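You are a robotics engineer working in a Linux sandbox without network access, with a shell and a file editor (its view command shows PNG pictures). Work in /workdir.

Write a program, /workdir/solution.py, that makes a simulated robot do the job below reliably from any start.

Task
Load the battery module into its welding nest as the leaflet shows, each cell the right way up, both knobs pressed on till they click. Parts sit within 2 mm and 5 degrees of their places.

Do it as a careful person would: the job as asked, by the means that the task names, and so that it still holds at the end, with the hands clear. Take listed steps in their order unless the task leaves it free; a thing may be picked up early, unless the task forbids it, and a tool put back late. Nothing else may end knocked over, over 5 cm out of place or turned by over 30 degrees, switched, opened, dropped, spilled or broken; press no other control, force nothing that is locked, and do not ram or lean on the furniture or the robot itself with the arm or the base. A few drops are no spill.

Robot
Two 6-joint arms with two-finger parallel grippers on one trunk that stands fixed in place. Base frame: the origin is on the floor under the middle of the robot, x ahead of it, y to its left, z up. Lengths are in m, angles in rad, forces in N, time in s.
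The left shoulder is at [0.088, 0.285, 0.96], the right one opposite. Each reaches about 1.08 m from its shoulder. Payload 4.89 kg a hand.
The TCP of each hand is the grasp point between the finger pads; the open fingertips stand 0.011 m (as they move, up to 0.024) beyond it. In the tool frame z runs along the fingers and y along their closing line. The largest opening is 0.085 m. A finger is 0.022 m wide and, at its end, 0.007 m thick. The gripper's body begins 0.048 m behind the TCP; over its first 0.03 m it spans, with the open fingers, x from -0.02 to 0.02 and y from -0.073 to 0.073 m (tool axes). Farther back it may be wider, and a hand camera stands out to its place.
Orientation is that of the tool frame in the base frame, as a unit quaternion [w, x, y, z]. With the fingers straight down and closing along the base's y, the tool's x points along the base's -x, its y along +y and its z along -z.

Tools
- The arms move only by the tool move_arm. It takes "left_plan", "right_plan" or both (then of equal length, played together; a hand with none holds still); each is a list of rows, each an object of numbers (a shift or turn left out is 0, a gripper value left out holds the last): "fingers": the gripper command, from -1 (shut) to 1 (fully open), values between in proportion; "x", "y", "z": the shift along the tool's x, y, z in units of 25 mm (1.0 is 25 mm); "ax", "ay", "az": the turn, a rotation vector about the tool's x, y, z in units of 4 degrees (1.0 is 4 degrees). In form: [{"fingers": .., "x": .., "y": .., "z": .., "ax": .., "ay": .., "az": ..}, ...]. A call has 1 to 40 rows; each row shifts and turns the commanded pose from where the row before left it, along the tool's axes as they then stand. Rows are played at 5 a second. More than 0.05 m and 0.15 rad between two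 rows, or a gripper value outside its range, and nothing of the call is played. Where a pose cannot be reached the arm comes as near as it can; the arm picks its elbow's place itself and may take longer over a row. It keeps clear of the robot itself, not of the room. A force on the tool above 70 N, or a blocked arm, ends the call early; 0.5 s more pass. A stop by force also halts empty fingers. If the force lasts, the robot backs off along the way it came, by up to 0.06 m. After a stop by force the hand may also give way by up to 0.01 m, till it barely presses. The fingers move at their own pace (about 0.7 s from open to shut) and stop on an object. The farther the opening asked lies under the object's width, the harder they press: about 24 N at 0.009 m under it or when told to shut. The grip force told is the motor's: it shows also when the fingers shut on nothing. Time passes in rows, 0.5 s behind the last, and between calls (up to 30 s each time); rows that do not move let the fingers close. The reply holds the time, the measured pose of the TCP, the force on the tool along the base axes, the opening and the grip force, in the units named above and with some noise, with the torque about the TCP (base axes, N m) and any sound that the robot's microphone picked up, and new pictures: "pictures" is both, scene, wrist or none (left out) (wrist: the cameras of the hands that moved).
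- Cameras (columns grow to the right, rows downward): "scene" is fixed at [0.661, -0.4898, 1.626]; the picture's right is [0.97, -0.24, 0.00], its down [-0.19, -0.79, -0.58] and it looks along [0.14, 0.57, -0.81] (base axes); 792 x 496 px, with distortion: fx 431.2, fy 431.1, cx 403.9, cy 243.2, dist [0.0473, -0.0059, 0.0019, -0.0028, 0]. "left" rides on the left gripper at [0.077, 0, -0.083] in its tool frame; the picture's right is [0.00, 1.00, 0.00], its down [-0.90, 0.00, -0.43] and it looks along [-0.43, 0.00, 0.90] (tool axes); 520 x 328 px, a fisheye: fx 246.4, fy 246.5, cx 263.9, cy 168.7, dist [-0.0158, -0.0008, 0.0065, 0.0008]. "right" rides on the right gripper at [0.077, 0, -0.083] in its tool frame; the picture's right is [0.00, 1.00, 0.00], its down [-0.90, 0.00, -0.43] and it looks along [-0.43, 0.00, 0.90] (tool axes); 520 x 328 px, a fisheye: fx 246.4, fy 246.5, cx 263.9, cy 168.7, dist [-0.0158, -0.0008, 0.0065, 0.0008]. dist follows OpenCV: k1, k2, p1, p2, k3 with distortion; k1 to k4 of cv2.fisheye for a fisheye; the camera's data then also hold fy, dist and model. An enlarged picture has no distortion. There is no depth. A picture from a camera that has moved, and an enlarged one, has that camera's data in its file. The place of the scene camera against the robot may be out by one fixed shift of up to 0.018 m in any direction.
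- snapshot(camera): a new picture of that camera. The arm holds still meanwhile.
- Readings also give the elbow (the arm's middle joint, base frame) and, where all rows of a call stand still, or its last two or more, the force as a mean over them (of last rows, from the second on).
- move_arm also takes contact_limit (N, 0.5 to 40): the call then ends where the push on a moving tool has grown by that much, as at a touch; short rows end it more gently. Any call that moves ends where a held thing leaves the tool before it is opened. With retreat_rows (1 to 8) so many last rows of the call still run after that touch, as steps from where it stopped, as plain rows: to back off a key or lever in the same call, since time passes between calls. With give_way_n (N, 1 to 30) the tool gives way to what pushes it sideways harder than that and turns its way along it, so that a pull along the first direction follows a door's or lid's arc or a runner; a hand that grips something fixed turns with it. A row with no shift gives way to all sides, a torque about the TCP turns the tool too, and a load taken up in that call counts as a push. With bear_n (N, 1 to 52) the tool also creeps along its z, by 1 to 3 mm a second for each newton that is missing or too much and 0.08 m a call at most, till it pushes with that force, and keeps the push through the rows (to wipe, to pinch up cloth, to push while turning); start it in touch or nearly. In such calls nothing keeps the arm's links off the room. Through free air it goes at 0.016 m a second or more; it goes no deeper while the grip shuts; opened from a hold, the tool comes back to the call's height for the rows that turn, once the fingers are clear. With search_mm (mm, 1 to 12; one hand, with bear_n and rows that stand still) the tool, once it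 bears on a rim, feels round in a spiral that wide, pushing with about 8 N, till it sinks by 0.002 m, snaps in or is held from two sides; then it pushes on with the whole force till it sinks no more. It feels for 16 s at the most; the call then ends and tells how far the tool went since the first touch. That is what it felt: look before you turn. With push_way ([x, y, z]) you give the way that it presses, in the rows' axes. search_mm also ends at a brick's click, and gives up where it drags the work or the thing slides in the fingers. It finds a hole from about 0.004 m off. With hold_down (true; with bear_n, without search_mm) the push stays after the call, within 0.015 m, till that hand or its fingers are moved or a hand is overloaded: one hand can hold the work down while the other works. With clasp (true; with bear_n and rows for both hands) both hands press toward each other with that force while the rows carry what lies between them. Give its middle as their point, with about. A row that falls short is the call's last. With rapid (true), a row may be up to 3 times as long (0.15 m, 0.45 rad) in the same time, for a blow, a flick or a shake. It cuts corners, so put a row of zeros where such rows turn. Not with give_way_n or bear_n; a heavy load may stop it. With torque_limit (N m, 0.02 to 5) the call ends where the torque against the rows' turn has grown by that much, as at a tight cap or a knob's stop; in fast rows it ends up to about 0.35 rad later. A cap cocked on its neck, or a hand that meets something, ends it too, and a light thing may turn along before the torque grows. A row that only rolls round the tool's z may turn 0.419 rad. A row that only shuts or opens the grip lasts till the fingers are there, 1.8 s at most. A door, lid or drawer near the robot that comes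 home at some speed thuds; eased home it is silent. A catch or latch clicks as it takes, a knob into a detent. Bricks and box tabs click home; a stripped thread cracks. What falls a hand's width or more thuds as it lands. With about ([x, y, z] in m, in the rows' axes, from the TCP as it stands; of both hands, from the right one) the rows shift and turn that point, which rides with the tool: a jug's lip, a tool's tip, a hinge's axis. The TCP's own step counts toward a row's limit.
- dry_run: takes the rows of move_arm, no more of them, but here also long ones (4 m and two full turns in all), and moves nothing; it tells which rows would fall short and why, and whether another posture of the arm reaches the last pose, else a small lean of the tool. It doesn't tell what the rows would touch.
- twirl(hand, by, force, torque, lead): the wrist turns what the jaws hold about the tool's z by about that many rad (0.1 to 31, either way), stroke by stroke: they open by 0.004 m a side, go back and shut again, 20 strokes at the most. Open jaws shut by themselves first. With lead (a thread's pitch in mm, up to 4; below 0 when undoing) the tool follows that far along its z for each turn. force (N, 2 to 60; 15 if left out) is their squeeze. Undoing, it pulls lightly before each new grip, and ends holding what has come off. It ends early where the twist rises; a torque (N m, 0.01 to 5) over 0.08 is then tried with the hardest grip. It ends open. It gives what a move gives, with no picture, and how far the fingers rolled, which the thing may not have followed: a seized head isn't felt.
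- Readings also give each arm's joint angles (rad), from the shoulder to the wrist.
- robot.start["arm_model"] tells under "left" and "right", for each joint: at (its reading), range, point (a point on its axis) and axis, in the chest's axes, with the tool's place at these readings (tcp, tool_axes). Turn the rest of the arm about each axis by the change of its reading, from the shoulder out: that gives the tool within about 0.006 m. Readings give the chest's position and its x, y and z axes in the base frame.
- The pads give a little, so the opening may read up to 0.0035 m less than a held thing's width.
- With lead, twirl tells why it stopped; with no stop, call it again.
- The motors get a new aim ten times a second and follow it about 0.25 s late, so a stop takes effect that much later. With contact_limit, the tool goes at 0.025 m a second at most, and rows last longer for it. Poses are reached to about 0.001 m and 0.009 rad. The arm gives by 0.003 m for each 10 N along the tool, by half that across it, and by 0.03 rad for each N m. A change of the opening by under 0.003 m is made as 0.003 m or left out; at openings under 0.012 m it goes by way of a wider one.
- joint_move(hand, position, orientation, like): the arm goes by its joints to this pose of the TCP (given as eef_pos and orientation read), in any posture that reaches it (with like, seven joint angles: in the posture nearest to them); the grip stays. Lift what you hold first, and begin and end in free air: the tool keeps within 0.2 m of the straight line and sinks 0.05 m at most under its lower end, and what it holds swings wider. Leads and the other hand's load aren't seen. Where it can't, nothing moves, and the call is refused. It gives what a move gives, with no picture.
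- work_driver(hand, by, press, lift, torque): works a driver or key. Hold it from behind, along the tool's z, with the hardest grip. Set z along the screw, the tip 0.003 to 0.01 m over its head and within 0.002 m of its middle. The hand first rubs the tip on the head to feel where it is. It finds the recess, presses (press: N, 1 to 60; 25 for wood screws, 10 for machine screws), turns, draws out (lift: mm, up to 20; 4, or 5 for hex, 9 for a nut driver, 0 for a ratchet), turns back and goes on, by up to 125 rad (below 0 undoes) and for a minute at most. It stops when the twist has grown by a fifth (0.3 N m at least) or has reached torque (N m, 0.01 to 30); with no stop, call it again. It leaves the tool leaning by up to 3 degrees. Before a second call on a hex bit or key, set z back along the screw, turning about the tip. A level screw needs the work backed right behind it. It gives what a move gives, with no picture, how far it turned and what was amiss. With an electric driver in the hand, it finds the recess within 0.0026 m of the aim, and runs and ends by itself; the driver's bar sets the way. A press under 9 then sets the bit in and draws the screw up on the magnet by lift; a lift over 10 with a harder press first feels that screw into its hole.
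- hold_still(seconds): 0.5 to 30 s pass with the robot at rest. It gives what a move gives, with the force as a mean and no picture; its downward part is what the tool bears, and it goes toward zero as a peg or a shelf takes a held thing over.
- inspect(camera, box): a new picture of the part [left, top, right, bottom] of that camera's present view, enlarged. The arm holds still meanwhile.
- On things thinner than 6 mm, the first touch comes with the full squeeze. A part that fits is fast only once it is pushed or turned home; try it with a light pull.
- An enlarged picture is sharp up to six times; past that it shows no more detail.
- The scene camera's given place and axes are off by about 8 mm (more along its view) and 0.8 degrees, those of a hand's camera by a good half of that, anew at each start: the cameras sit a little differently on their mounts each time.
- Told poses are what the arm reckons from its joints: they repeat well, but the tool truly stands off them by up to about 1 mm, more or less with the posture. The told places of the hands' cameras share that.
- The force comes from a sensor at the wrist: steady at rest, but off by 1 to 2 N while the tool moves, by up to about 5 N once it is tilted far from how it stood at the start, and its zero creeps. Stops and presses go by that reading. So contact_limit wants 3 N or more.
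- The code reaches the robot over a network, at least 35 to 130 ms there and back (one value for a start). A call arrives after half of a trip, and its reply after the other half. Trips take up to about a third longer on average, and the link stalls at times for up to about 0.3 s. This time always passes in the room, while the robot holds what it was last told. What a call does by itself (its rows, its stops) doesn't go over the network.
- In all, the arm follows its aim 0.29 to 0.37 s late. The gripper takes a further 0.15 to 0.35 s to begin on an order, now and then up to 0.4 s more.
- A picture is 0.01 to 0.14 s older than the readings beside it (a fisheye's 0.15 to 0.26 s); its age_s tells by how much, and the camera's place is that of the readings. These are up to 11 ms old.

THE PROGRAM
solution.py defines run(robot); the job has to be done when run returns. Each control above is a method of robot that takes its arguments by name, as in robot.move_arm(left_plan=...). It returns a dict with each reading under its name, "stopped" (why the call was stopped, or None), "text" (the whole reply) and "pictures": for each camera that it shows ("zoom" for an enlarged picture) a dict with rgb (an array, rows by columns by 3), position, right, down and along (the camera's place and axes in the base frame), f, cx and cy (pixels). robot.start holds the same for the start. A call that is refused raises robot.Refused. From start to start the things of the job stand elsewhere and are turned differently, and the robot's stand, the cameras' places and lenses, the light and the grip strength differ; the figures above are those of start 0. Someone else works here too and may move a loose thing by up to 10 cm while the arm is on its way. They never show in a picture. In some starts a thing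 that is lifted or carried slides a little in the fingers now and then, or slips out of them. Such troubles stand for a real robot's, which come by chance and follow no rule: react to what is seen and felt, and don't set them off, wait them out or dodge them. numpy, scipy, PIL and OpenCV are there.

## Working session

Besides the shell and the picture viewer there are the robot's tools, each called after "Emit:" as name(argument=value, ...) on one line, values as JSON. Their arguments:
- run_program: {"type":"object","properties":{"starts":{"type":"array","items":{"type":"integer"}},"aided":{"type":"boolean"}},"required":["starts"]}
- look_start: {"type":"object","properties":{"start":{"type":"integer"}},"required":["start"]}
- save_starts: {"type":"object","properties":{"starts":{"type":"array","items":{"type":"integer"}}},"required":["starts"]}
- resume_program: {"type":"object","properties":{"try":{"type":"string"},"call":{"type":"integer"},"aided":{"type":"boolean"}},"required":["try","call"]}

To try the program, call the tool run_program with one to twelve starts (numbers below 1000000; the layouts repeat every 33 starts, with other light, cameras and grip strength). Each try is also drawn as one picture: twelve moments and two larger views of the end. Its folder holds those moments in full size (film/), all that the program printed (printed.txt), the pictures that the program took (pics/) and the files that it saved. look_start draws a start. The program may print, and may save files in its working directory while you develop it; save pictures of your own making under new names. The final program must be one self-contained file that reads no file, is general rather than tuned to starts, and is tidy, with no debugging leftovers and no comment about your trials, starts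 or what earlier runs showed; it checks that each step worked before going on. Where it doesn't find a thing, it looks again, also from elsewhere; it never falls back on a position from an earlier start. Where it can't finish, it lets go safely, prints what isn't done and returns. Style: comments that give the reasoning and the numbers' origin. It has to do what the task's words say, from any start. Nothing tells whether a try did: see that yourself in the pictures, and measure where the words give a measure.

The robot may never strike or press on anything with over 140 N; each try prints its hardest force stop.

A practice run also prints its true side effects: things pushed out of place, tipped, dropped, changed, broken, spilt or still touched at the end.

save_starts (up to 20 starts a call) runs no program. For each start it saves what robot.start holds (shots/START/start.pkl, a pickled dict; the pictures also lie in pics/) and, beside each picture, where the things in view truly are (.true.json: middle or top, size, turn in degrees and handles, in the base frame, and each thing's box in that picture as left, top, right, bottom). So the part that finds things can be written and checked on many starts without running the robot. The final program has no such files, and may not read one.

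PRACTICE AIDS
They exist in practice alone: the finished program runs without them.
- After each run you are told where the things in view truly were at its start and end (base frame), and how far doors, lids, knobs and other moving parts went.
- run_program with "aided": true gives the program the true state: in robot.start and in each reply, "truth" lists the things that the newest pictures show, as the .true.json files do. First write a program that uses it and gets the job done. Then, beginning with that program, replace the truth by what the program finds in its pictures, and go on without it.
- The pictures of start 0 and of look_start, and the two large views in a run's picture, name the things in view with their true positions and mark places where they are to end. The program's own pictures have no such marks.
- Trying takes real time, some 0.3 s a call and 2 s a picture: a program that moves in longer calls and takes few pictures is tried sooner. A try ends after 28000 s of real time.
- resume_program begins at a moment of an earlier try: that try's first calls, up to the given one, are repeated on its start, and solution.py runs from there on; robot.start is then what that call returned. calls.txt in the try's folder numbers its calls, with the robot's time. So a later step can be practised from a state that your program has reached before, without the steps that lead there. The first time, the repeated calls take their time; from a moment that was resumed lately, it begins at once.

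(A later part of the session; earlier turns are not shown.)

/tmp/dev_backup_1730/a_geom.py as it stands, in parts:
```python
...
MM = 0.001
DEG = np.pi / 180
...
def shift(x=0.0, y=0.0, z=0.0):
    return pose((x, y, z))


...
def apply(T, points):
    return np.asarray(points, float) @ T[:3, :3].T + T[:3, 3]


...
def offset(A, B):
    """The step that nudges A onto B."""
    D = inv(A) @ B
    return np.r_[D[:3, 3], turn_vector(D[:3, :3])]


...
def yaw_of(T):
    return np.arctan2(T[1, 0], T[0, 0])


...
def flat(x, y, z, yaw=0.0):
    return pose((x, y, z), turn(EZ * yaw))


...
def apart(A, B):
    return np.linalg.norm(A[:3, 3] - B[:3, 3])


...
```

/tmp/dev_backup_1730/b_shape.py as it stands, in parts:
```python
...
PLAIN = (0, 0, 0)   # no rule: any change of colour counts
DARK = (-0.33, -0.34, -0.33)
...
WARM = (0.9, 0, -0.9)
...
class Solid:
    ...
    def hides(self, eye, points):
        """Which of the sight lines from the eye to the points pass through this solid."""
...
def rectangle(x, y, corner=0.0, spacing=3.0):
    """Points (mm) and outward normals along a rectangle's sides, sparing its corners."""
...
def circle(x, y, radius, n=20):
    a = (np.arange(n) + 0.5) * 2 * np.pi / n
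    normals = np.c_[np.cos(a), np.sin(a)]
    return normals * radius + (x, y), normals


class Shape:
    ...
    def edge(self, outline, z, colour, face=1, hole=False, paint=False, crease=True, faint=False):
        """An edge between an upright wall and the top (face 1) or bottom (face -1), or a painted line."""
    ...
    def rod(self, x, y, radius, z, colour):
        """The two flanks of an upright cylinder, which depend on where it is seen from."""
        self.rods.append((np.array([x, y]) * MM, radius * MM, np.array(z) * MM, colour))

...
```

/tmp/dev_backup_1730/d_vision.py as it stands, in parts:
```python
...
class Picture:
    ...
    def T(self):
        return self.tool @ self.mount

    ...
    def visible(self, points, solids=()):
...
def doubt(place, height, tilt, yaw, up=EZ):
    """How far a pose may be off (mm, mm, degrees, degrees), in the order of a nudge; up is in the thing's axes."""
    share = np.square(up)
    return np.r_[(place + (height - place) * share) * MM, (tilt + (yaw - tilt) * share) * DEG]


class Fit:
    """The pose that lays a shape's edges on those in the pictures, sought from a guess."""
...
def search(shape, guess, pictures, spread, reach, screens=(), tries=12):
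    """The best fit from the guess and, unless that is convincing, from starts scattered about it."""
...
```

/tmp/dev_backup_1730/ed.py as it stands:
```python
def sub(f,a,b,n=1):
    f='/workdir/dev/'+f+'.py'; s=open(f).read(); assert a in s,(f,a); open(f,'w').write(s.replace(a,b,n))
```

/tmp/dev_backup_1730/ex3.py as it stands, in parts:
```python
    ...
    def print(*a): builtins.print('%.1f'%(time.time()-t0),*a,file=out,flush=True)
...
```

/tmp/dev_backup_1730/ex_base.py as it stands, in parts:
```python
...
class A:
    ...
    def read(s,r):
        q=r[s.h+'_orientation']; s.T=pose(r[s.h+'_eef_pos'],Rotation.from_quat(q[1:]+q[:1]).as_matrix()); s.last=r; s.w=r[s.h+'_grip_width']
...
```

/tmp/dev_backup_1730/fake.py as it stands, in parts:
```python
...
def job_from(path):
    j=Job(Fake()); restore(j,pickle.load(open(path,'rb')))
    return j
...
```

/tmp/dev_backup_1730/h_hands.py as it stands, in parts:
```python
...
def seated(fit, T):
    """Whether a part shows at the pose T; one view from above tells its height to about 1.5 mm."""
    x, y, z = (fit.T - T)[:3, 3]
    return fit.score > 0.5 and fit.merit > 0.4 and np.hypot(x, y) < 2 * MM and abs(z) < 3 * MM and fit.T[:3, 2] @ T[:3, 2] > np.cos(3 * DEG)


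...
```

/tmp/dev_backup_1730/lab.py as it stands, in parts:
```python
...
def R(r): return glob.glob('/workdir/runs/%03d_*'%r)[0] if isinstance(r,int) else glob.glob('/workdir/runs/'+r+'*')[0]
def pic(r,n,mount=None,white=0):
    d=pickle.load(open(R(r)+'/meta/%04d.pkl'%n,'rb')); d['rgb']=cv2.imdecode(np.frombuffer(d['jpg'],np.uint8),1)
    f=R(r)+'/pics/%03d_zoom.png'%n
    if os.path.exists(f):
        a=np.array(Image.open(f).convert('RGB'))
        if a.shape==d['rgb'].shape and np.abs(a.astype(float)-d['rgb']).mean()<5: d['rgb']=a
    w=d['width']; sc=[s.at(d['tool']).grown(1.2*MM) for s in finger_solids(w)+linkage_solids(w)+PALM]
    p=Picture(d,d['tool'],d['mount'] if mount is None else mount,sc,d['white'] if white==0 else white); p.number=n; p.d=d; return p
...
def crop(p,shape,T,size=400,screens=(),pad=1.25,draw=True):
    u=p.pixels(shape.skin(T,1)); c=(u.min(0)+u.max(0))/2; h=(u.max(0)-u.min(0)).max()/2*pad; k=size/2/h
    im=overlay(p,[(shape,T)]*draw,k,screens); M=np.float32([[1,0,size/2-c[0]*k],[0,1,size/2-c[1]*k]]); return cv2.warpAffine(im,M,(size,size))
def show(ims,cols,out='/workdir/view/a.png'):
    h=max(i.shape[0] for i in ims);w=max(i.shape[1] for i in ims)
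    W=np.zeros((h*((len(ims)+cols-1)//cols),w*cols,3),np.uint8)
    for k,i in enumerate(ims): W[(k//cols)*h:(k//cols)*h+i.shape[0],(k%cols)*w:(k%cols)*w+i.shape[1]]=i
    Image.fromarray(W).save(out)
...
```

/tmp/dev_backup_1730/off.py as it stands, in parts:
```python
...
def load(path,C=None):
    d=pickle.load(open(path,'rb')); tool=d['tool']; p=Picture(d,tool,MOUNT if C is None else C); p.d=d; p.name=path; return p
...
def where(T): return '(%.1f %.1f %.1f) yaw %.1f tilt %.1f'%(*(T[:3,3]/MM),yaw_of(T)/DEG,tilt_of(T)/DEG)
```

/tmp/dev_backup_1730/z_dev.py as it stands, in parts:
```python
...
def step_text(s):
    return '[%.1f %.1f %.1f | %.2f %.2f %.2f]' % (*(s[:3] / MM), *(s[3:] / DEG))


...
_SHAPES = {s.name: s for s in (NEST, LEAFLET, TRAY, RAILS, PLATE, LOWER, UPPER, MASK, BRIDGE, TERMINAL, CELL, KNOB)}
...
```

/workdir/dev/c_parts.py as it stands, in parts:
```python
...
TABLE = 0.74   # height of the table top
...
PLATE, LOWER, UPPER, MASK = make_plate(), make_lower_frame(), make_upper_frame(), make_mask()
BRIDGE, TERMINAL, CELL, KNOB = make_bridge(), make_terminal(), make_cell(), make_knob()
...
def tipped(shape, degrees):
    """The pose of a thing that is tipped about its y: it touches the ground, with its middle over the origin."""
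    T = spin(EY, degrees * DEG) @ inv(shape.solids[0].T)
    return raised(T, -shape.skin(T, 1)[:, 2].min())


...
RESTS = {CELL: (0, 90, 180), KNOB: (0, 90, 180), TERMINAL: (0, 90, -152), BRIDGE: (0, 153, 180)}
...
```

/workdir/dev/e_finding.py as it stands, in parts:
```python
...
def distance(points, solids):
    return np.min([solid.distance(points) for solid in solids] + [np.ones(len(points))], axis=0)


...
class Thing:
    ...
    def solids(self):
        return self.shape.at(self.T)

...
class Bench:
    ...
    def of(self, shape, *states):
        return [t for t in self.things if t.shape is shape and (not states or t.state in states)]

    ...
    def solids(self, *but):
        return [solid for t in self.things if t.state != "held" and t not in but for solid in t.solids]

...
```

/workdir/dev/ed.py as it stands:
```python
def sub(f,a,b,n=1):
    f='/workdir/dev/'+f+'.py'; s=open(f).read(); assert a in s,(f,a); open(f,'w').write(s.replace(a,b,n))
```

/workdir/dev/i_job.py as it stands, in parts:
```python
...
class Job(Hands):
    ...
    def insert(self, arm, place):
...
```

```bash
cd /workdir; cat > /tmp/e2.py <<'E'
import sys; sys.path.insert(0,'/workdir/dev')
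from ed import sub
sub('e_finding','''class Thing:
''','''def fits_at_rest(shape, T, picture, screens):
    """Fits for all the ways in which a small thing can rest where the picture shows the pose T."""
    eye, middle = picture.eye, shape.middle(T)
    column = np.linspace(np.r_[middle[:2], TABLE], middle, 60)
    ground = column[distance(column, screens) < 0, 2].max(initial=TABLE)
    for tilt in RESTS[shape]:
        for yaw in range(0, 360 // (1 if tilt % 180 else len(shape.turns)), 30):
            rest = flat(0, 0, ground, yaw * DEG) @ tipped(shape, tilt)
            x, y, _ = eye + (middle - eye) * (shape.middle(rest)[2] - eye[2]) / (middle[2] - eye[2])
            yield Fit(shape, shift(x, y) @ rest, [picture], doubt(5, 1, 2, 15, rest[2, :3]), 8 * MM, screens)


class Thing:
''')
E
python3 /tmp/e2.py; export OPENBLAS_NUM_THREADS=1; ls runs/022_start70/meta | tail -40 | tr '\n' ' '; cat > /tmp/q3.py <<'E'
exec(open('/workdir/dev/lab.py').read())
note=lambda *a:None
def tiltname(T): return round(np.arctan2(-T[2,0],T[2,2])/DEG)
def state_before(r,n):
    s=[f for f in sorted(glob.glob(R(r)+'/meta/*.state')) if int(os.path.basename(f)[:4])<=n]
    return job_from(s[-1])
if __name__=='__main__' and sys.argv[0].endswith('q3.py'):
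  ims=[]
  for f in sorted(glob.glob('/workdir/runs/022_start70/meta/*_si*.fit')):
    d=pickle.load(open(f,'rb'))
    if d['shape']!='terminal bus bar' or not d['pics']: continue
    n=d['pics'][0]; p=pic('022_start70',n); j=state_before('022_start70',n); th=j.bench.of(TERMINAL)[0]; sc=j.bench.solids(th)
    t=time.time(); fs=sorted(fits_at_rest(TERMINAL,d['guess'],p,sc),key=lambda f:-f.merit)
    print(n,[(tiltname(f.T),round(yaw_of(f.T)/DEG),round(f.score,2),round(f.merit,2)) for f in fs[:6]],'%.1fs'%(time.time()-t))
    ims.append(crop(p,TERMINAL,fs[0].T,350,sc,1.5))
  show(ims[:4],4)
E
python3 /tmp/q3.py
```

```text
0442.pkl 0444.pkl 0446.pkl 0448.pkl 0448.state 0451.pkl 0451_sight.fit 0453.pkl 0455.pkl 0457.pkl 0459.pkl 0462.pkl 0464.pkl 0466.pkl 0468.pkl 0468.state 0471.pkl 0471_sight.fit 0473.pkl 0475.pkl 0477.pkl 0479.pkl 0482.pkl 0484.pkl 0486.pkl 0488.pkl 0488.state 0491.pkl 0491_sight.fit 0493.pkl 0495.pkl 0497.pkl 0499.pkl 0502.pkl 0504.pkl 0506.pkl 0508.pkl 0508.state 0511.pkl 0511_sight.fit 368 [(0, 22, np.float64(1.0), np.float64(0.93)), (0, 22, np.float64(1.0), np.float64(0.93)), (-1, -158, np.float64(0.8), np.float64(0.8)), (-152, -162, np.float64(0.53), np.float64(0.53)), (-154, 24, np.float64(0.53), np.float64(0.53)), (-152, 21, np.float64(0.47), np.float64(0.47))] 0.6s
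391 [(90, -80, np.float64(0.49), np.float64(0.46)), (-153, 68, np.float64(0.42), np.float64(0.42)), (3, -116, np.float64(0.39), np.float64(0.39)), (90, -77, np.float64(0.39), np.float64(0.39)), (-152, 64, np.float64(0.39), np.float64(0.39)), (0, 64, np.float64(0.32), np.float64(0.3))] 0.6s
411 [(-152, -115, np.float64(0.94), np.float64(0.94)), (-153, 65, np.float64(0.67), np.float64(0.67)), (0, 65, np.float64(0.44), np.float64(0.44)), (-153, -116, np.float64(0.42), np.float64(0.42)), (90, -98, np.float64(0.33), np.float64(0.33)), (90, 66, np.float64(0.35), np.float64(0.31))] 0.7s
431 [(-152, -115, np.float64(0.94), np.float64(0.94)), (-153, 65, np.float64(0.68), np.float64(0.68)), (0, 64, np.float64(0.45), np.float64(0.45)), (-1, -118, np.float64(0.35), np.float64(0.32)), (90, 64, np.float64(0.29), np.float64(0.29)), (0, 50, np.float64(0.27), np.float64(0.27))] 0.7s
451 [(-152, -115, np.float64(0.95), np.float64(0.95)), (-153, 66, np.float64(0.67), np.float64(0.67)), (0, 65, np.float64(0.44), np.float64(0.44)), (90, 47, np.float64(0.46), np.float64(0.41)), (0, -113, np.float64(0.37), np.float64(0.34)), (0, 50, np.float64(0.27), np.float64(0.27))] 0.7s
471 [(-152, -115, np.float64(0.97), np.float64(0.97)), (-153, 65, np.float64(0.68), np.float64(0.68)), (90, -122, np.float64(0.38), np.float64(0.38)), (0, 57, np.float64(0.33), np.float64(0.33)), (0, -118, np.float64(0.31), np.float64(0.29)), (0, -116, np.float64(0.27), np.float64(0.25))] 0.8s
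491 [(-152, -116, np.float64(0.8), np.float64(0.8)), (90, -72, np.float64(0.49), np.float64(0.46)), (-154, 67, np.float64(0.41), np.float64(0.41)), (3, -116, np.float64(0.39), np.float64(0.39)), (90, -68, np.float64(0.39), np.float64(0.39)), (-152, 64, np.float64(0.38), np.float64(0.38))] 0.8s
511 [(-152, -115, np.float64(0.8), np.float64(0.8)), (90, -71, np.float64(0.41), np.float64(0.41)), (3, -116, np.float64(0.39), np.float64(0.39)), (-152, 64, np.float64(0.39), np.float64(0.39)), (-154, 67, np.float64(0.39), np.float64(0.39)), (0, 64, np.float64(0.36), np.float64(0.33))] 0.7s
```

View /workdir/view/a.png

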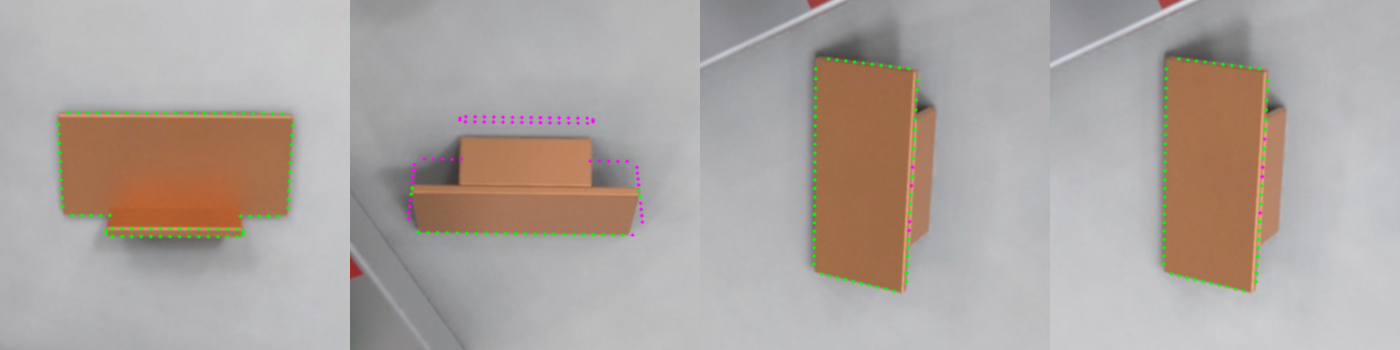

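```bash
cd /workdir; export OPENBLAS_NUM_THREADS=1; cat > dev/regress.py <<'E'
# offline: refit recorded close looks at small parts; writes name.pkl, compares with another
exec(open('/workdir/dev/lab.py').read())
note=lambda *a:None
def tiltname(T): return round(np.arctan2(-T[2,0],T[2,2])/DEG)
def state_before(r,n):
    s=[f for f in sorted(glob.glob(R(r)+'/meta/*.state')) if int(os.path.basename(f)[:4])<=n]
    return job_from(s[-1]) if s else None
def records(labels,names,runs='0{19,20,21,22}'):
    for f in sorted(glob.glob('/workdir/runs/*/meta/*.fit')):
        r=f.split('/')[3]
        if int(r[:3])<16: continue
        label=os.path.basename(f)[5:-4]
        if label not in labels: continue
        d=pickle.load(open(f,'rb'))
        if d['shape'] in names and d['pics']:
            n=d['pics'][0]; j=state_before(r,n)
            if not j: continue
            sh=_SHAPES[d['shape']]; c=[t for t in j.bench.of(sh,'loose')]
            if not c: continue
            th=min(c,key=lambda t:apart(t.T,d['guess']))
            yield r,n,label,sh,d,pic(r,n),j,th
SMALL=('terminal bus bar','bridge bus bar','knob')
if sys.argv[0].endswith('regress.py'):
    out={}
    for r,n,label,sh,d,p,j,th in records(('sight','side','seated','load'),SMALL):
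        sc=j.bench.solids(th)
        if label=='seated': f=search(sh,d['guess'],[p],doubt(1,5,1.5,1.5),4*MM,sc)
        elif label=='load': f=Fit(sh,d['guess'],[p],doubt(0.4,0.2,0.5,0.5),2*MM,sc)
        else: f=search(sh,d['guess'],[p],Thing(sh,d['guess'],'').spread,5.5*MM,sc)
        out[r,n,label,sh.name]=(f.score,f.merit,f.T,d['guess'])
    pickle.dump(out,open('/tmp/reg_%s.pkl'%sys.argv[1],'wb'))
    old=pickle.load(open('/tmp/reg_%s.pkl'%sys.argv[-1],'rb'))
    for name in SMALL:
        for label in ('sight','side','seated','load'):
            ks=[k for k in out if k[2]==label and k[3]==name and k in old]
            if not ks: continue
            a=np.array([(old[k][0],out[k][0],old[k][1],out[k][1],apart(old[k][2],out[k][2])/MM) for k in ks])
            print(name[:8],label,len(ks),'old',np.percentile(a[:,0],[0,10,50]).round(2),'new',np.percentile(a[:,1],[0,10,50]).round(2),'merit',np.percentile(a[:,2],[0,50]).round(2),np.percentile(a[:,3],[0,50]).round(2),'moved',np.percentile(a[:,4],[50,90,100]).round(2))
E
python3 dev/regress.py old
cat > /tmp/e3.py <<'E'
import sys; sys.path.insert(0,'/workdir/dev')
from ed import sub
sub('b_shape','''        self.twin = None''','''        self.even = False   # all of one colour, so that an edge with its own body behind it is no outline
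        self.twin = None''')
sub('d_vision','''        self.point, tangent, outward, colour = point[keep]''','''        for solid in own * shape.even:
            keep &= ~colour.any(axis=1) | ~solid.hides(picture.eye, 2 * apply(T, point) - picture.eye)
        self.point, tangent, outward, colour = point[keep]''')
sub('c_parts','''    s.edge(rectangle((9.3, 11.1), (-14, 14), 0.2, 2), 12.9, PLAIN, faint=True)
''','''    top = rectangle((9.3, 11.1), (-14, 14), 0.2, 2)
    s.edge(top, 12.9, PLAIN, faint=True)
    s.edge(top, 12.9, WARM, crease=False)
    for y in (-13.1, 13.1):
        s.rod(10.2, y, 1, (3.5, 12), WARM)
''')
sub('c_parts','''    s.edge(rectangle((-3.9, 3.9), (-24.2, 24.2), 0.5, 2), 11.9, PLAIN, faint=True)
''','''    top = rectangle((-3.9, 3.9), (-24.2, 24.2), 0.5, 2)
    s.edge(top, 11.9, PLAIN, faint=True)
    s.edge(top, 11.9, WARM, crease=False)
''')
sub('c_parts','''LOWER.pitch = UPPER.pitch = MASK.pitch = 26 * MM
''','''LOWER.pitch = UPPER.pitch = MASK.pitch = 26 * MM
BRIDGE.even = TERMINAL.even = KNOB.even = True
''')
sub('c_parts','''    s.edge(circle(0, 0, 10.9, 48), 19.9, DARK, crease=False)
''','''    s.edge(circle(0, 0, 10.9, 48), 19.9, DARK, crease=False)
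    s.edge(circle(0, 0, 8.5, 36), 22.5, DARK, crease=False)
''')
E
python3 /tmp/e3.py; echo; python3 dev/regress.py new old;  python3 /tmp/q3.py | sed 's/np.float64//g'
```

```text
terminal sight 32 old [0.39 0.45 1.  ] new [0.39 0.45 1.  ] merit [0.39 0.93] [0.39 0.93] moved [0. 0. 0.]
terminal side 7 old [0.34 0.62 1.  ] new [0.34 0.62 1.  ] merit [0.32 1.  ] [0.32 1.  ] moved [0. 0. 0.]
terminal seated 4 old [0.77 0.84 1.  ] new [0.77 0.84 1.  ] merit [0.61 0.83] [0.61 0.83] moved [0. 0. 0.]
terminal load 31 old [0. 0. 0.] new [0. 0. 0.] merit [0. 0.] [0. 0.] moved [0. 0. 0.]
bridge b sight 48 old [0.64 0.8  1.  ] new [0.64 0.8  1.  ] merit [0.63 1.  ] [0.63 1.  ] moved [0. 0. 0.]
bridge b seated 41 old [0.   0.64 0.96] new [0.   0.64 0.96] merit [0.   0.75] [0.   0.75] moved [0. 0. 0.]
bridge b load 32 old [0.   0.11 0.34] new [0.   0.11 0.34] merit [0.  0.3] [0.  0.3] moved [0. 0. 0.]
knob sight 20 old [0.78 0.8  0.89] new [0.78 0.8  0.89] merit [0.78 0.89] [0.78 0.89] moved [0. 0. 0.]
knob seated 20 old [0.   0.79 0.98] new [0.   0.79 0.98] merit [0.   0.87] [0.   0.87] moved [0. 0. 0.]
knob load 26 old [0.18 0.61 0.95] new [0.18 0.61 0.95] merit [0.14 0.75] [0.14 0.75] moved [0. 0. 0.]

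terminal sight 32 old [0.39 0.45 1.  ] new [0.39 0.57 1.  ] merit [0.39 0.93] [0.34 0.89] moved [0.01 0.21 8.04]
terminal side 7 old [0.34 0.62 1.  ] new [0.23 0.58 1.  ] merit [0.32 1.  ] [0.22 0.88] moved [0. 0. 0.]
terminal seated 4 old [0.77 0.84 1.  ] new [0.46 0.62 1.  ] merit [0.61 0.83] [0.38 0.73] moved [0. 0. 0.]
terminal load 31 old [0. 0. 0.] new [0. 0. 0.] merit [0. 0.] [0. 0.] moved [0.   0.03 0.36]
bridge b sight 48 old [0.64 0.8  1.  ] new [0.62 0.75 1.  ] merit [0.63 1.  ] [0.51 0.88] moved [0.02 4.01 8.12]
bridge b seated 41 old [0.   0.64 0.96] new [0.   0.6  0.93] merit [0.   0.75] [0.   0.67] moved [0.03 1.12 6.25]
bridge b load 32 old [0.   0.11 0.34] new [0.   0.12 0.34] merit [0.  0.3] [0.   0.27] moved [0.   0.02 0.06]
knob sight 20 old [0.78 0.8  0.89] new [0.78 0.8  0.89] merit [0.78 0.89] [0.67 0.77] moved [0.   0.   0.02]
knob seated 20 old [0.   0.79 0.98] new [0.79 0.86 0.98] merit [0.   0.87] [0.54 0.83] moved [0.03 0.21 0.94]
knob load 26 old [0.18 0.61 0.95] new [0.23 0.68 0.96] merit [0.14 0.75] [0.18 0.73] moved [0.05 0.13 0.18]
368 [(0, 22, (1.0), (0.93)), (0, 22, (1.0), (0.93)), (-1, -158, (0.8), (0.71)), (-152, 21, (0.54), (0.48)), (-153, 17, (0.37), (0.33)), (0, -164, (0.3), (0.27))] 0.8s
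391 [(-152, -116, (1.0), (0.88)), (-153, 68, (0.42), (0.36)), (3, -116, (0.39), (0.34)), (-152, 64, (0.39), (0.34)), (90, -77, (0.39), (0.33)), (0, 64, (0.22), (0.2))] 0.8s
411 [(-151, -116, (1.0), (0.89)), (-152, -116, (1.0), (0.89)), (-156, -109, (0.63), (0.57)), (0, 65, (0.55), (0.54)), (0, -115, (0.4), (0.37)), (0, -128, (0.3), (0.27))] 0.8s
431 [(-151, -116, (1.0), (0.89)), (-156, -109, (0.63), (0.57)), (0, 64, (0.55), (0.54)), (0, 65, (0.55), (0.54)), (1, -116, (0.41), (0.38)), (90, 168, (0.28), (0.24))] 1.0s
451 [(-151, -116, (1.0), (0.89)), (-156, -109, (0.62), (0.56)), (0, 65, (0.55), (0.54)), (0, 65, (0.54), (0.53)), (1, -116, (0.39), (0.35)), (0, -128, (0.3), (0.27))] 1.0s
471 [(-151, -116, (1.0), (0.89)), (0, 64, (0.64), (0.62)), (0, 65, (0.64), (0.62)), (-154, -120, (0.64), (0.57)), (-156, -109, (0.62), (0.56)), (0, -116, (0.4), (0.37))] 1.0s
491 [(-152, -116, (1.0), (0.88)), (-154, 67, (0.41), (0.35)), (3, -116, (0.39), (0.35)), (-152, 64, (0.38), (0.33)), (90, -68, (0.39), (0.33)), (90, -68, (0.23), (0.21))] 0.9s
511 [(-152, -115, (1.0), (0.88)), (3, -116, (0.39), (0.35)), (-152, 64, (0.39), (0.34)), (90, -71, (0.41), (0.34)), (-154, 67, (0.39), (0.34)), (90, -45, (0.25), (0.23))] 0.9s
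```

View /workdir/view/a.png

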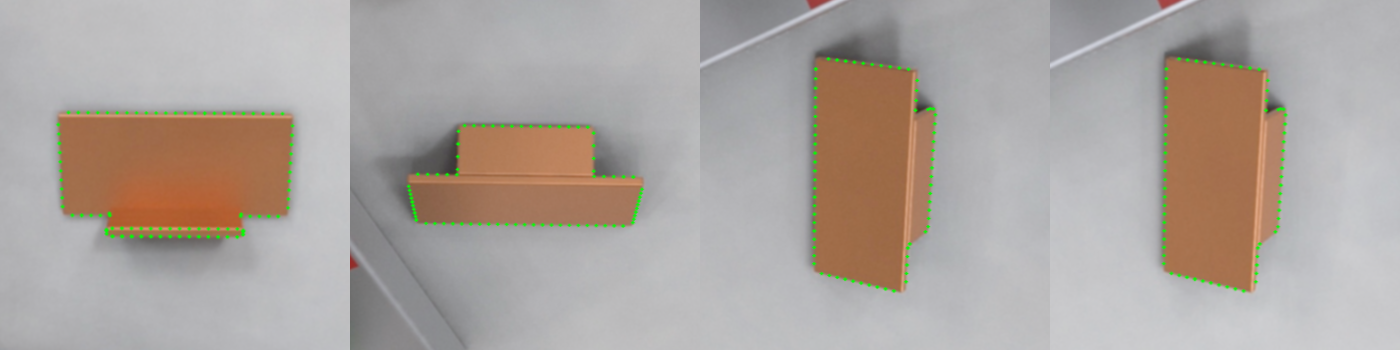

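```bash
cd /workdir; export OPENBLAS_NUM_THREADS=1; cat > /tmp/e4.py <<'E'
import sys; sys.path.insert(0,'/workdir/dev')
from ed import sub
sub('d_vision','''        keep = picture.visible(apply(T, point), own + list(screens)) & (creases | ~crease)
        for solid in own * shape.even:
            keep &= ~colour.any(axis=1) | ~solid.hides(picture.eye, 2 * apply(T, point) - picture.eye)
''','''        shows = np.ones(len(point), bool)
        for solid in own * shape.even:
            shows &= crease | ~solid.hides(picture.eye, 2 * apply(T, point) - picture.eye)
        keep = shows & picture.visible(apply(T, point), own + list(screens)) & (creases | ~crease)
''')
sub('d_vision','int(keep.sum()), keep.mean()','int(keep.sum()), keep.sum() / shows.sum()')
E
python3 /tmp/e4.py; python3 dev/regress.py new old; cat > /tmp/q4.py <<'E'
exec(open('/workdir/dev/regress.py').read())
old,new=[pickle.load(open('/tmp/reg_%s.pkl'%k,'rb')) for k in ('old','new')]
ims=[]
for k in new:
    if k[2]!='load' and k[0]!='022_start70' and (apart(old[k][2],new[k][2])>1.5*MM or old[k][0]-new[k][0]>0.15):
        print(k,round(old[k][0],2),round(new[k][0],2),step_text(offset(old[k][2],new[k][2])),step_text(offset(new[k][3],new[k][2])))
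        ims.append(crop(pic(k[0],k[1]),_SHAPES[k[3]],new[k][2],260,(),1.4))
show(ims[:18],6)
E
python3 /tmp/q4.py
```

```text
terminal sight 32 old [0.39 0.45 1.  ] new [0.39 0.57 1.  ] merit [0.39 0.93] [0.39 1.  ] moved [0.01 0.21 8.04]
terminal side 7 old [0.34 0.62 1.  ] new [0.23 0.58 1.  ] merit [0.32 1.  ] [0.23 1.  ] moved [0. 0. 0.]
terminal seated 4 old [0.77 0.84 1.  ] new [0.46 0.62 1.  ] merit [0.61 0.83] [0.41 0.83] moved [0. 0. 0.]
terminal load 31 old [0. 0. 0.] new [0. 0. 0.] merit [0. 0.] [0. 0.] moved [0.   0.03 0.36]
bridge b sight 48 old [0.64 0.8  1.  ] new [0.62 0.75 1.  ] merit [0.63 1.  ] [0.57 1.  ] moved [0.02 4.01 8.12]
bridge b seated 41 old [0.   0.64 0.96] new [0.   0.6  0.93] merit [0.   0.75] [0.   0.73] moved [0.03 1.12 6.25]
bridge b load 32 old [0.   0.11 0.34] new [0.   0.12 0.34] merit [0.  0.3] [0.  0.3] moved [0.   0.02 0.06]
knob sight 20 old [0.78 0.8  0.89] new [0.78 0.8  0.89] merit [0.78 0.89] [0.78 0.89] moved [0.   0.   0.02]
knob seated 20 old [0.   0.79 0.98] new [0.79 0.86 0.98] merit [0.   0.87] [0.57 0.89] moved [0.03 0.21 0.94]
knob load 26 old [0.18 0.61 0.95] new [0.23 0.68 0.96] merit [0.14 0.75] [0.19 0.79] moved [0.05 0.13 0.18]
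('017_start29', 375, 'seated', 'bridge bus bar') 0.69 0.78 [-0.2 -1.0 -2.4 | 0.11 0.39 -0.18] [0.1 -0.7 -1.0 | -0.46 0.35 -0.45]
('018_start20', 402, 'sight', 'bridge bus bar') 0.9 0.82 [-2.5 0.3 -0.7 | 0.44 4.40 1.06] [-1.0 -3.5 1.3 | 0.85 2.50 0.66]
('018_start3', 320, 'seated', 'terminal bus bar') 0.77 0.46 [-0.0 -0.0 0.0 | -0.00 0.00 -0.00] [0.3 0.8 -0.4 | 0.12 0.17 -0.23]
('018_start3', 340, 'sight', 'bridge bus bar') 0.87 0.94 [-0.0 3.3 -0.3 | -1.59 -0.04 0.16] [0.7 -0.6 -4.7 | -1.46 -0.70 1.11]
('018_start3', 408, 'seated', 'bridge bus bar') 0.85 0.43 [0.4 -0.4 1.9 | -0.06 0.22 -0.40] [-0.9 -0.6 3.8 | 0.06 -0.05 -0.09]
('018_start3', 443, 'sight', 'bridge bus bar') 0.81 0.62 [-2.8 7.5 1.6 | -0.84 1.99 0.08] [-0.2 -0.4 2.3 | 0.39 0.28 -0.29]
('018_start3', 472, 'sight', 'bridge bus bar') 0.75 0.78 [0.1 4.2 0.5 | 1.07 0.06 -0.11] [-0.8 -4.0 0.9 | 0.32 0.52 -0.25]
('018_start3', 501, 'sight', 'bridge bus bar') 0.77 0.84 [0.1 4.6 0.3 | 0.86 1.65 -0.18] [-0.8 -3.3 -0.3 | 0.97 1.68 -0.59]
('018_start3', 530, 'sight', 'bridge bus bar') 0.82 0.75 [0.1 4.8 0.2 | 0.40 1.40 0.00] [-0.5 -3.0 -0.5 | 0.51 1.75 -0.18]
('018_start3', 559, 'sight', 'bridge bus bar') 0.74 0.7 [0.0 -3.9 -0.1 | -0.84 0.45 0.13] [-1.3 -3.6 0.8 | 0.79 0.53 -0.11]
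('018_start3', 588, 'sight', 'bridge bus bar') 0.77 0.88 [0.1 -4.3 0.2 | -0.04 0.48 -0.04] [-0.9 -4.3 0.6 | 0.85 0.66 -0.47]
('018_start3', 617, 'sight', 'bridge bus bar') 0.84 0.74 [-3.0 0.7 -1.3 | 0.55 0.06 -0.04] [-1.9 -0.3 2.1 | -0.04 0.14 0.01]
('021_start57', 391, 'sight', 'terminal bus bar') 0.67 0.74 [-0.0 8.0 -0.9 | -0.53 0.15 0.13] [-0.2 7.9 -1.0 | -0.63 -1.39 0.08]
('021_start59', 348, 'sight', 'terminal bus bar') 0.83 0.87 [-1.8 0.0 0.0 | 0.01 -0.09 -0.07] [-0.7 6.7 -1.3 | -0.52 -0.04 0.12]
('022_start73', 369, 'seated', 'bridge bus bar') 1.0 0.81 [-0.2 0.1 -0.8 | -0.49 -0.07 -0.16] [-0.8 -0.0 -0.3 | -0.42 -0.10 -0.31]
('022_start75', 329, 'seated', 'bridge bus bar') 0.75 1.0 [1.1 0.6 -6.1 | 0.38 0.02 0.03] [-0.7 0.1 -0.2 | 0.04 0.08 -0.11]
('022_start75', 355, 'seated', 'bridge bus bar') 0.48 1.0 [-0.8 -0.3 -5.2 | -0.17 -0.04 0.60] [-0.4 -0.0 -0.2 | 0.08 -0.03 0.47]
```

View /workdir/view/a.png

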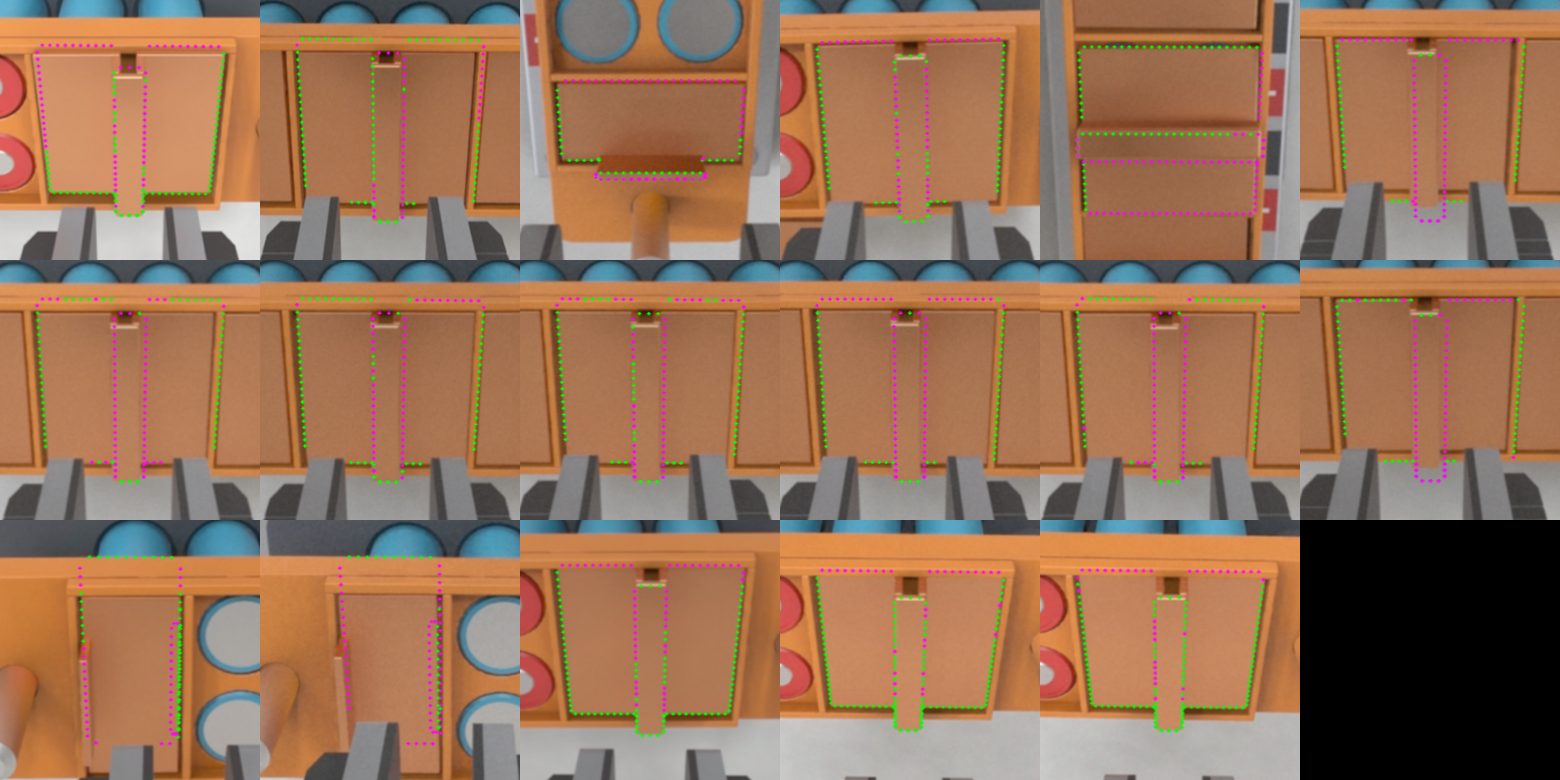

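```bash
cd /workdir; export OPENBLAS_NUM_THREADS=1; cat > /tmp/e5.py <<'E'
import sys; sys.path.insert(0,'/workdir/dev')
from ed import sub
sub('c_parts','s.edge(top, 12.9, WARM, crease=False)','s.edge(top, 12.9, PLAIN, crease=False)')
sub('c_parts','s.edge(top, 11.9, WARM, crease=False)','s.edge(top, 11.9, PLAIN, crease=False)')
sub('c_parts','(3.5, 12), WARM)','(3.5, 12), PLAIN)')
E
python3 /tmp/e5.py; python3 dev/regress.py new old | grep -v load; python3 /tmp/q3.py | sed 's/np.float64//g' | cut -c1-110; cat > /tmp/q5.py <<'E'
exec(open('/workdir/dev/regress.py').read())
old,new=[pickle.load(open('/tmp/reg_%s.pkl'%k,'rb')) for k in ('old','new')]
class F: pass
def ok(v):
    f=F(); f.score,f.merit,f.T=v[:3]; return seated(f,v[3])
for k in new:
    if k[2]=='seated' and not (ok(old[k]) and ok(new[k])): print(k,ok(old[k]),ok(new[k]),np.round(new[k][:2],2),step_text(offset(new[k][3],new[k][2])))
E
python3 /tmp/q5.py; grep -h "fit seated terminal" runs/0{18,19,20,21,22}*/log.txt | cut -c1-140
```

```text
terminal sight 32 old [0.39 0.45 1.  ] new [0.39 0.57 1.  ] merit [0.39 0.93] [0.39 1.  ] moved [0.02 0.06 8.03]
terminal side 7 old [0.34 0.62 1.  ] new [0.23 0.58 1.  ] merit [0.32 1.  ] [0.23 1.  ] moved [0. 0. 0.]
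terminal seated 4 old [0.77 0.84 1.  ] new [0.95 0.97 1.  ] merit [0.61 0.83] [0.68 0.83] moved [0.   1.81 2.58]
bridge b sight 48 old [0.64 0.8  1.  ] new [0.6  0.75 1.  ] merit [0.63 1.  ] [0.57 1.  ] moved [0.02 4.06 8.12]
bridge b seated 41 old [0.   0.64 0.96] new [0.   0.67 0.98] merit [0.   0.75] [0.   0.75] moved [0.02 1.07 7.53]
knob sight 20 old [0.78 0.8  0.89] new [0.78 0.8  0.89] merit [0.78 0.89] [0.78 0.89] moved [0.   0.   0.02]
knob seated 20 old [0.   0.79 0.98] new [0.79 0.86 0.98] merit [0.   0.87] [0.57 0.89] moved [0.03 0.21 0.94]
368 [(0, 22, (1.0), (1.0)), (0, 22, (1.0), (1.0)), (-1, -158, (0.8), (0.8)), (-152, 21, (0.68), (0.68)), (-153
391 [(-153, -115, (0.87), (0.87)), (-153, 68, (0.42), (0.42)), (3, -116, (0.39), (0.39)), (90, -77, (0.39), (0
411 [(-151, -116, (0.99), (0.99)), (-152, -116, (0.99), (0.99)), (0, 65, (0.52), (0.52)), (0, -115, (0.39), (0
431 [(-151, -116, (0.99), (0.99)), (-154, -120, (0.64), (0.64)), (0, 63, (0.6), (0.6)), (1, -116, (0.4), (0.4)
451 [(-152, -116, (0.99), (0.99)), (-151, -116, (0.99), (0.99)), (0, 65, (0.55), (0.55)), (0, 65, (0.54), (0.5
471 [(-151, -116, (0.99), (0.99)), (-152, -117, (0.99), (0.99)), (0, 64, (0.62), (0.62)), (0, 65, (0.62), (0.6
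491 [(-152, -116, (0.95), (0.95)), (-154, 67, (0.41), (0.41)), (3, -116, (0.39), (0.39)), (90, -68, (0.39), (0
511 [(-152, -115, (0.92), (0.92)), (90, -71, (0.41), (0.41)), (3, -116, (0.39), (0.39)), (-152, 64, (0.39), (0
('018_start3', 362, 'seated', 'bridge bus bar') False False [0 0] [0.0 0.0 0.0 | 0.00 0.00 0.00]
('018_start3', 410, 'seated', 'bridge bus bar') False False [0.43 0.43] [2.1 0.1 7.7 | 0.06 -0.07 -0.11]
('018_start3', 497, 'seated', 'bridge bus bar') False False [0.68 0.68] [-1.6 0.4 8.8 | 0.19 0.01 -0.01]
('018_start3', 526, 'seated', 'bridge bus bar') False False [0.68 0.68] [-1.4 0.2 8.4 | 0.10 0.10 0.03]
('018_start3', 555, 'seated', 'bridge bus bar') False False [0.68 0.68] [-1.0 0.2 9.1 | 0.09 -0.02 0.07]
('018_start3', 584, 'seated', 'bridge bus bar') False False [0.67 0.67] [-1.0 -0.0 9.7 | -0.04 0.12 0.16]
('018_start3', 613, 'seated', 'bridge bus bar') False True [0.67 0.62] [-0.9 0.2 1.6 | 0.14 -0.21 0.18]
('022_start66', 422, 'seated', 'bridge bus bar') False True [1.  0.6] [-0.2 -0.0 -0.1 | 0.04 -0.11 -0.27]
('022_start74', 413, 'seated', 'knob') False True [0.86 0.62] [0.0 -0.3 0.8 | 0.19 0.09 0.00]
('022_start75', 329, 'seated', 'bridge bus bar') False True [1.   0.77] [-0.7 0.1 -0.2 | 0.04 0.05 -0.09]
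('022_start75', 355, 'seated', 'bridge bus bar') False True [1.  0.5] [-0.5 -0.0 -0.2 | 0.09 -0.02 0.50]
 662 c338 t715 fit seated terminal bus bar score 0.62 merit 0.59 n 58 moved [0.0 0.2 4.0 | -0.05 0.54 0.06] err [0.5 0.2 1.3 | 1.35 0.97 0.7
 664 c340 t719 fit seated terminal bus bar score 0.90 merit 0.78 n 41 moved [0.5 -0.1 0.0 | -0.16 0.37 0.12] err [0.2 0.8 1.7 | 0.98 1.00 0.
 674 c320 t694 fit seated terminal bus bar score 0.33 merit 0.27 n 30 moved [-0.0 -0.2 0.3 | 0.09 0.00 -0.21] err [0.9 0.9 1.8 | 1.36 1.15 0
 676 c322 t698 fit seated terminal bus bar score 0.92 merit 0.85 n 51 moved [0.5 0.6 2.3 | 0.29 -0.40 -0.49] err [0.2 0.7 1.7 | 1.09 1.04 0.
 707 c404 t866 fit seated terminal bus bar score 1.00 merit 0.80 n 30 moved [0.1 -0.2 0.2 | -0.00 0.17 0.04] err [0.5 0.2 1.0 | 1.20 1.13 0.
 706 c389 t865 fit seated terminal bus bar score 1.00 merit 0.83 n 43 moved [-0.0 0.4 -0.3 | -0.00 0.10 -0.07] err [0.6 0.2 0.8 | 0.96 0.66 
 610 c345 t757 fit seated terminal bus bar score 1.00 merit 0.83 n 36 moved [0.1 0.0 -0.3 | 0.14 0.21 0.47] err [0.4 0.2 1.3 | 1.18 0.83 0.5
 830 c408 t873 fit seated terminal bus bar score 1.00 merit 0.86 n 41 moved [0.6 0.0 -0.8 | 0.09 0.58 -0.10] err [0.5 0.2 1.2 | 1.13 0.77 0.
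 695 c352 t786 fit seated terminal bus bar score 0.95 merit 0.83 n 43 moved [0.3 -0.3 -1.4 | -0.22 0.56 -0.08] err [0.6 0.2 1.1 | 1.08 0.67 
 737 c365 t780 fit seated terminal bus bar score 1.00 merit 0.92 n 51 moved [0.2 -0.1 0.2 | 0.02 0.33 -0.41] err [0.1 0.9 0.7 | 0.78 0.90 0.
 679 c317 t738 fit seated terminal bus bar score 1.00 merit 0.80 n 30 moved [0.2 -0.5 -0.5 | -0.16 0.09 0.04] err [0.5 0.2 0.9 | 1.25 1.12 0
 721 c355 t765 fit seated terminal bus bar score 1.00 merit 0.87 n 43 moved [0.3 -0.0 0.4 | 0.13 0.36 -0.10] err [0.6 0.2 0.8 | 1.05 0.62 0.
 710 c348 t747 fit seated terminal bus bar score 1.00 merit 0.79 n 33 moved [-0.1 0.8 -0.8 | 0.02 0.38 -0.00] err [0.9 0.3 1.3 | 1.07 0.69 0
 659 c314 t689 fit seated terminal bus bar score 1.00 merit 0.80 n 43 moved [0.5 0.0 -0.5 | 0.18 0.30 -0.03] err [0.7 0.2 0.8 | 0.90 0.68 0.
```

```bash
cd /workdir; export OPENBLAS_NUM_THREADS=1; cat > /tmp/q6.py <<'E'
exec(open('/workdir/dev/regress.py').read())
ims=[];ims2=[]
for r,n,label,sh,d,p,j,th in records(('sight',),('knob',)):
    if r in ('022_start71','022_start73','022_start66') and len(ims)<5:
        f=search(sh,d['guess'],[p],th.spread,5.5*MM)
        ims.append(crop(p,KNOB,f.T,310,(),1.3,False)); ims2.append(crop(p,KNOB,f.T,310,(),1.3))
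        print(r,n,f.score,where(f.T))
show([np.clip((i/255.)**0.7*255,0,255).astype(np.uint8) for i in ims]+ims2,5)
E
python3 /tmp/q6.py
```

```text
022_start66 462 0.9107142857142857 (670.9 -83.2 740.0) yaw 0.0 tilt 0.1
022_start66 476 0.8035714285714286 (768.3 49.5 740.0) yaw -0.0 tilt 0.0
022_start71 375 0.8035714285714286 (770.4 -2.8 740.0) yaw 0.0 tilt 0.1
022_start71 390 0.8571428571428571 (765.1 -127.7 740.0) yaw -0.0 tilt 0.0
022_start73 432 0.9464285714285714 (717.3 -142.7 740.0) yaw -0.0 tilt 0.0
```

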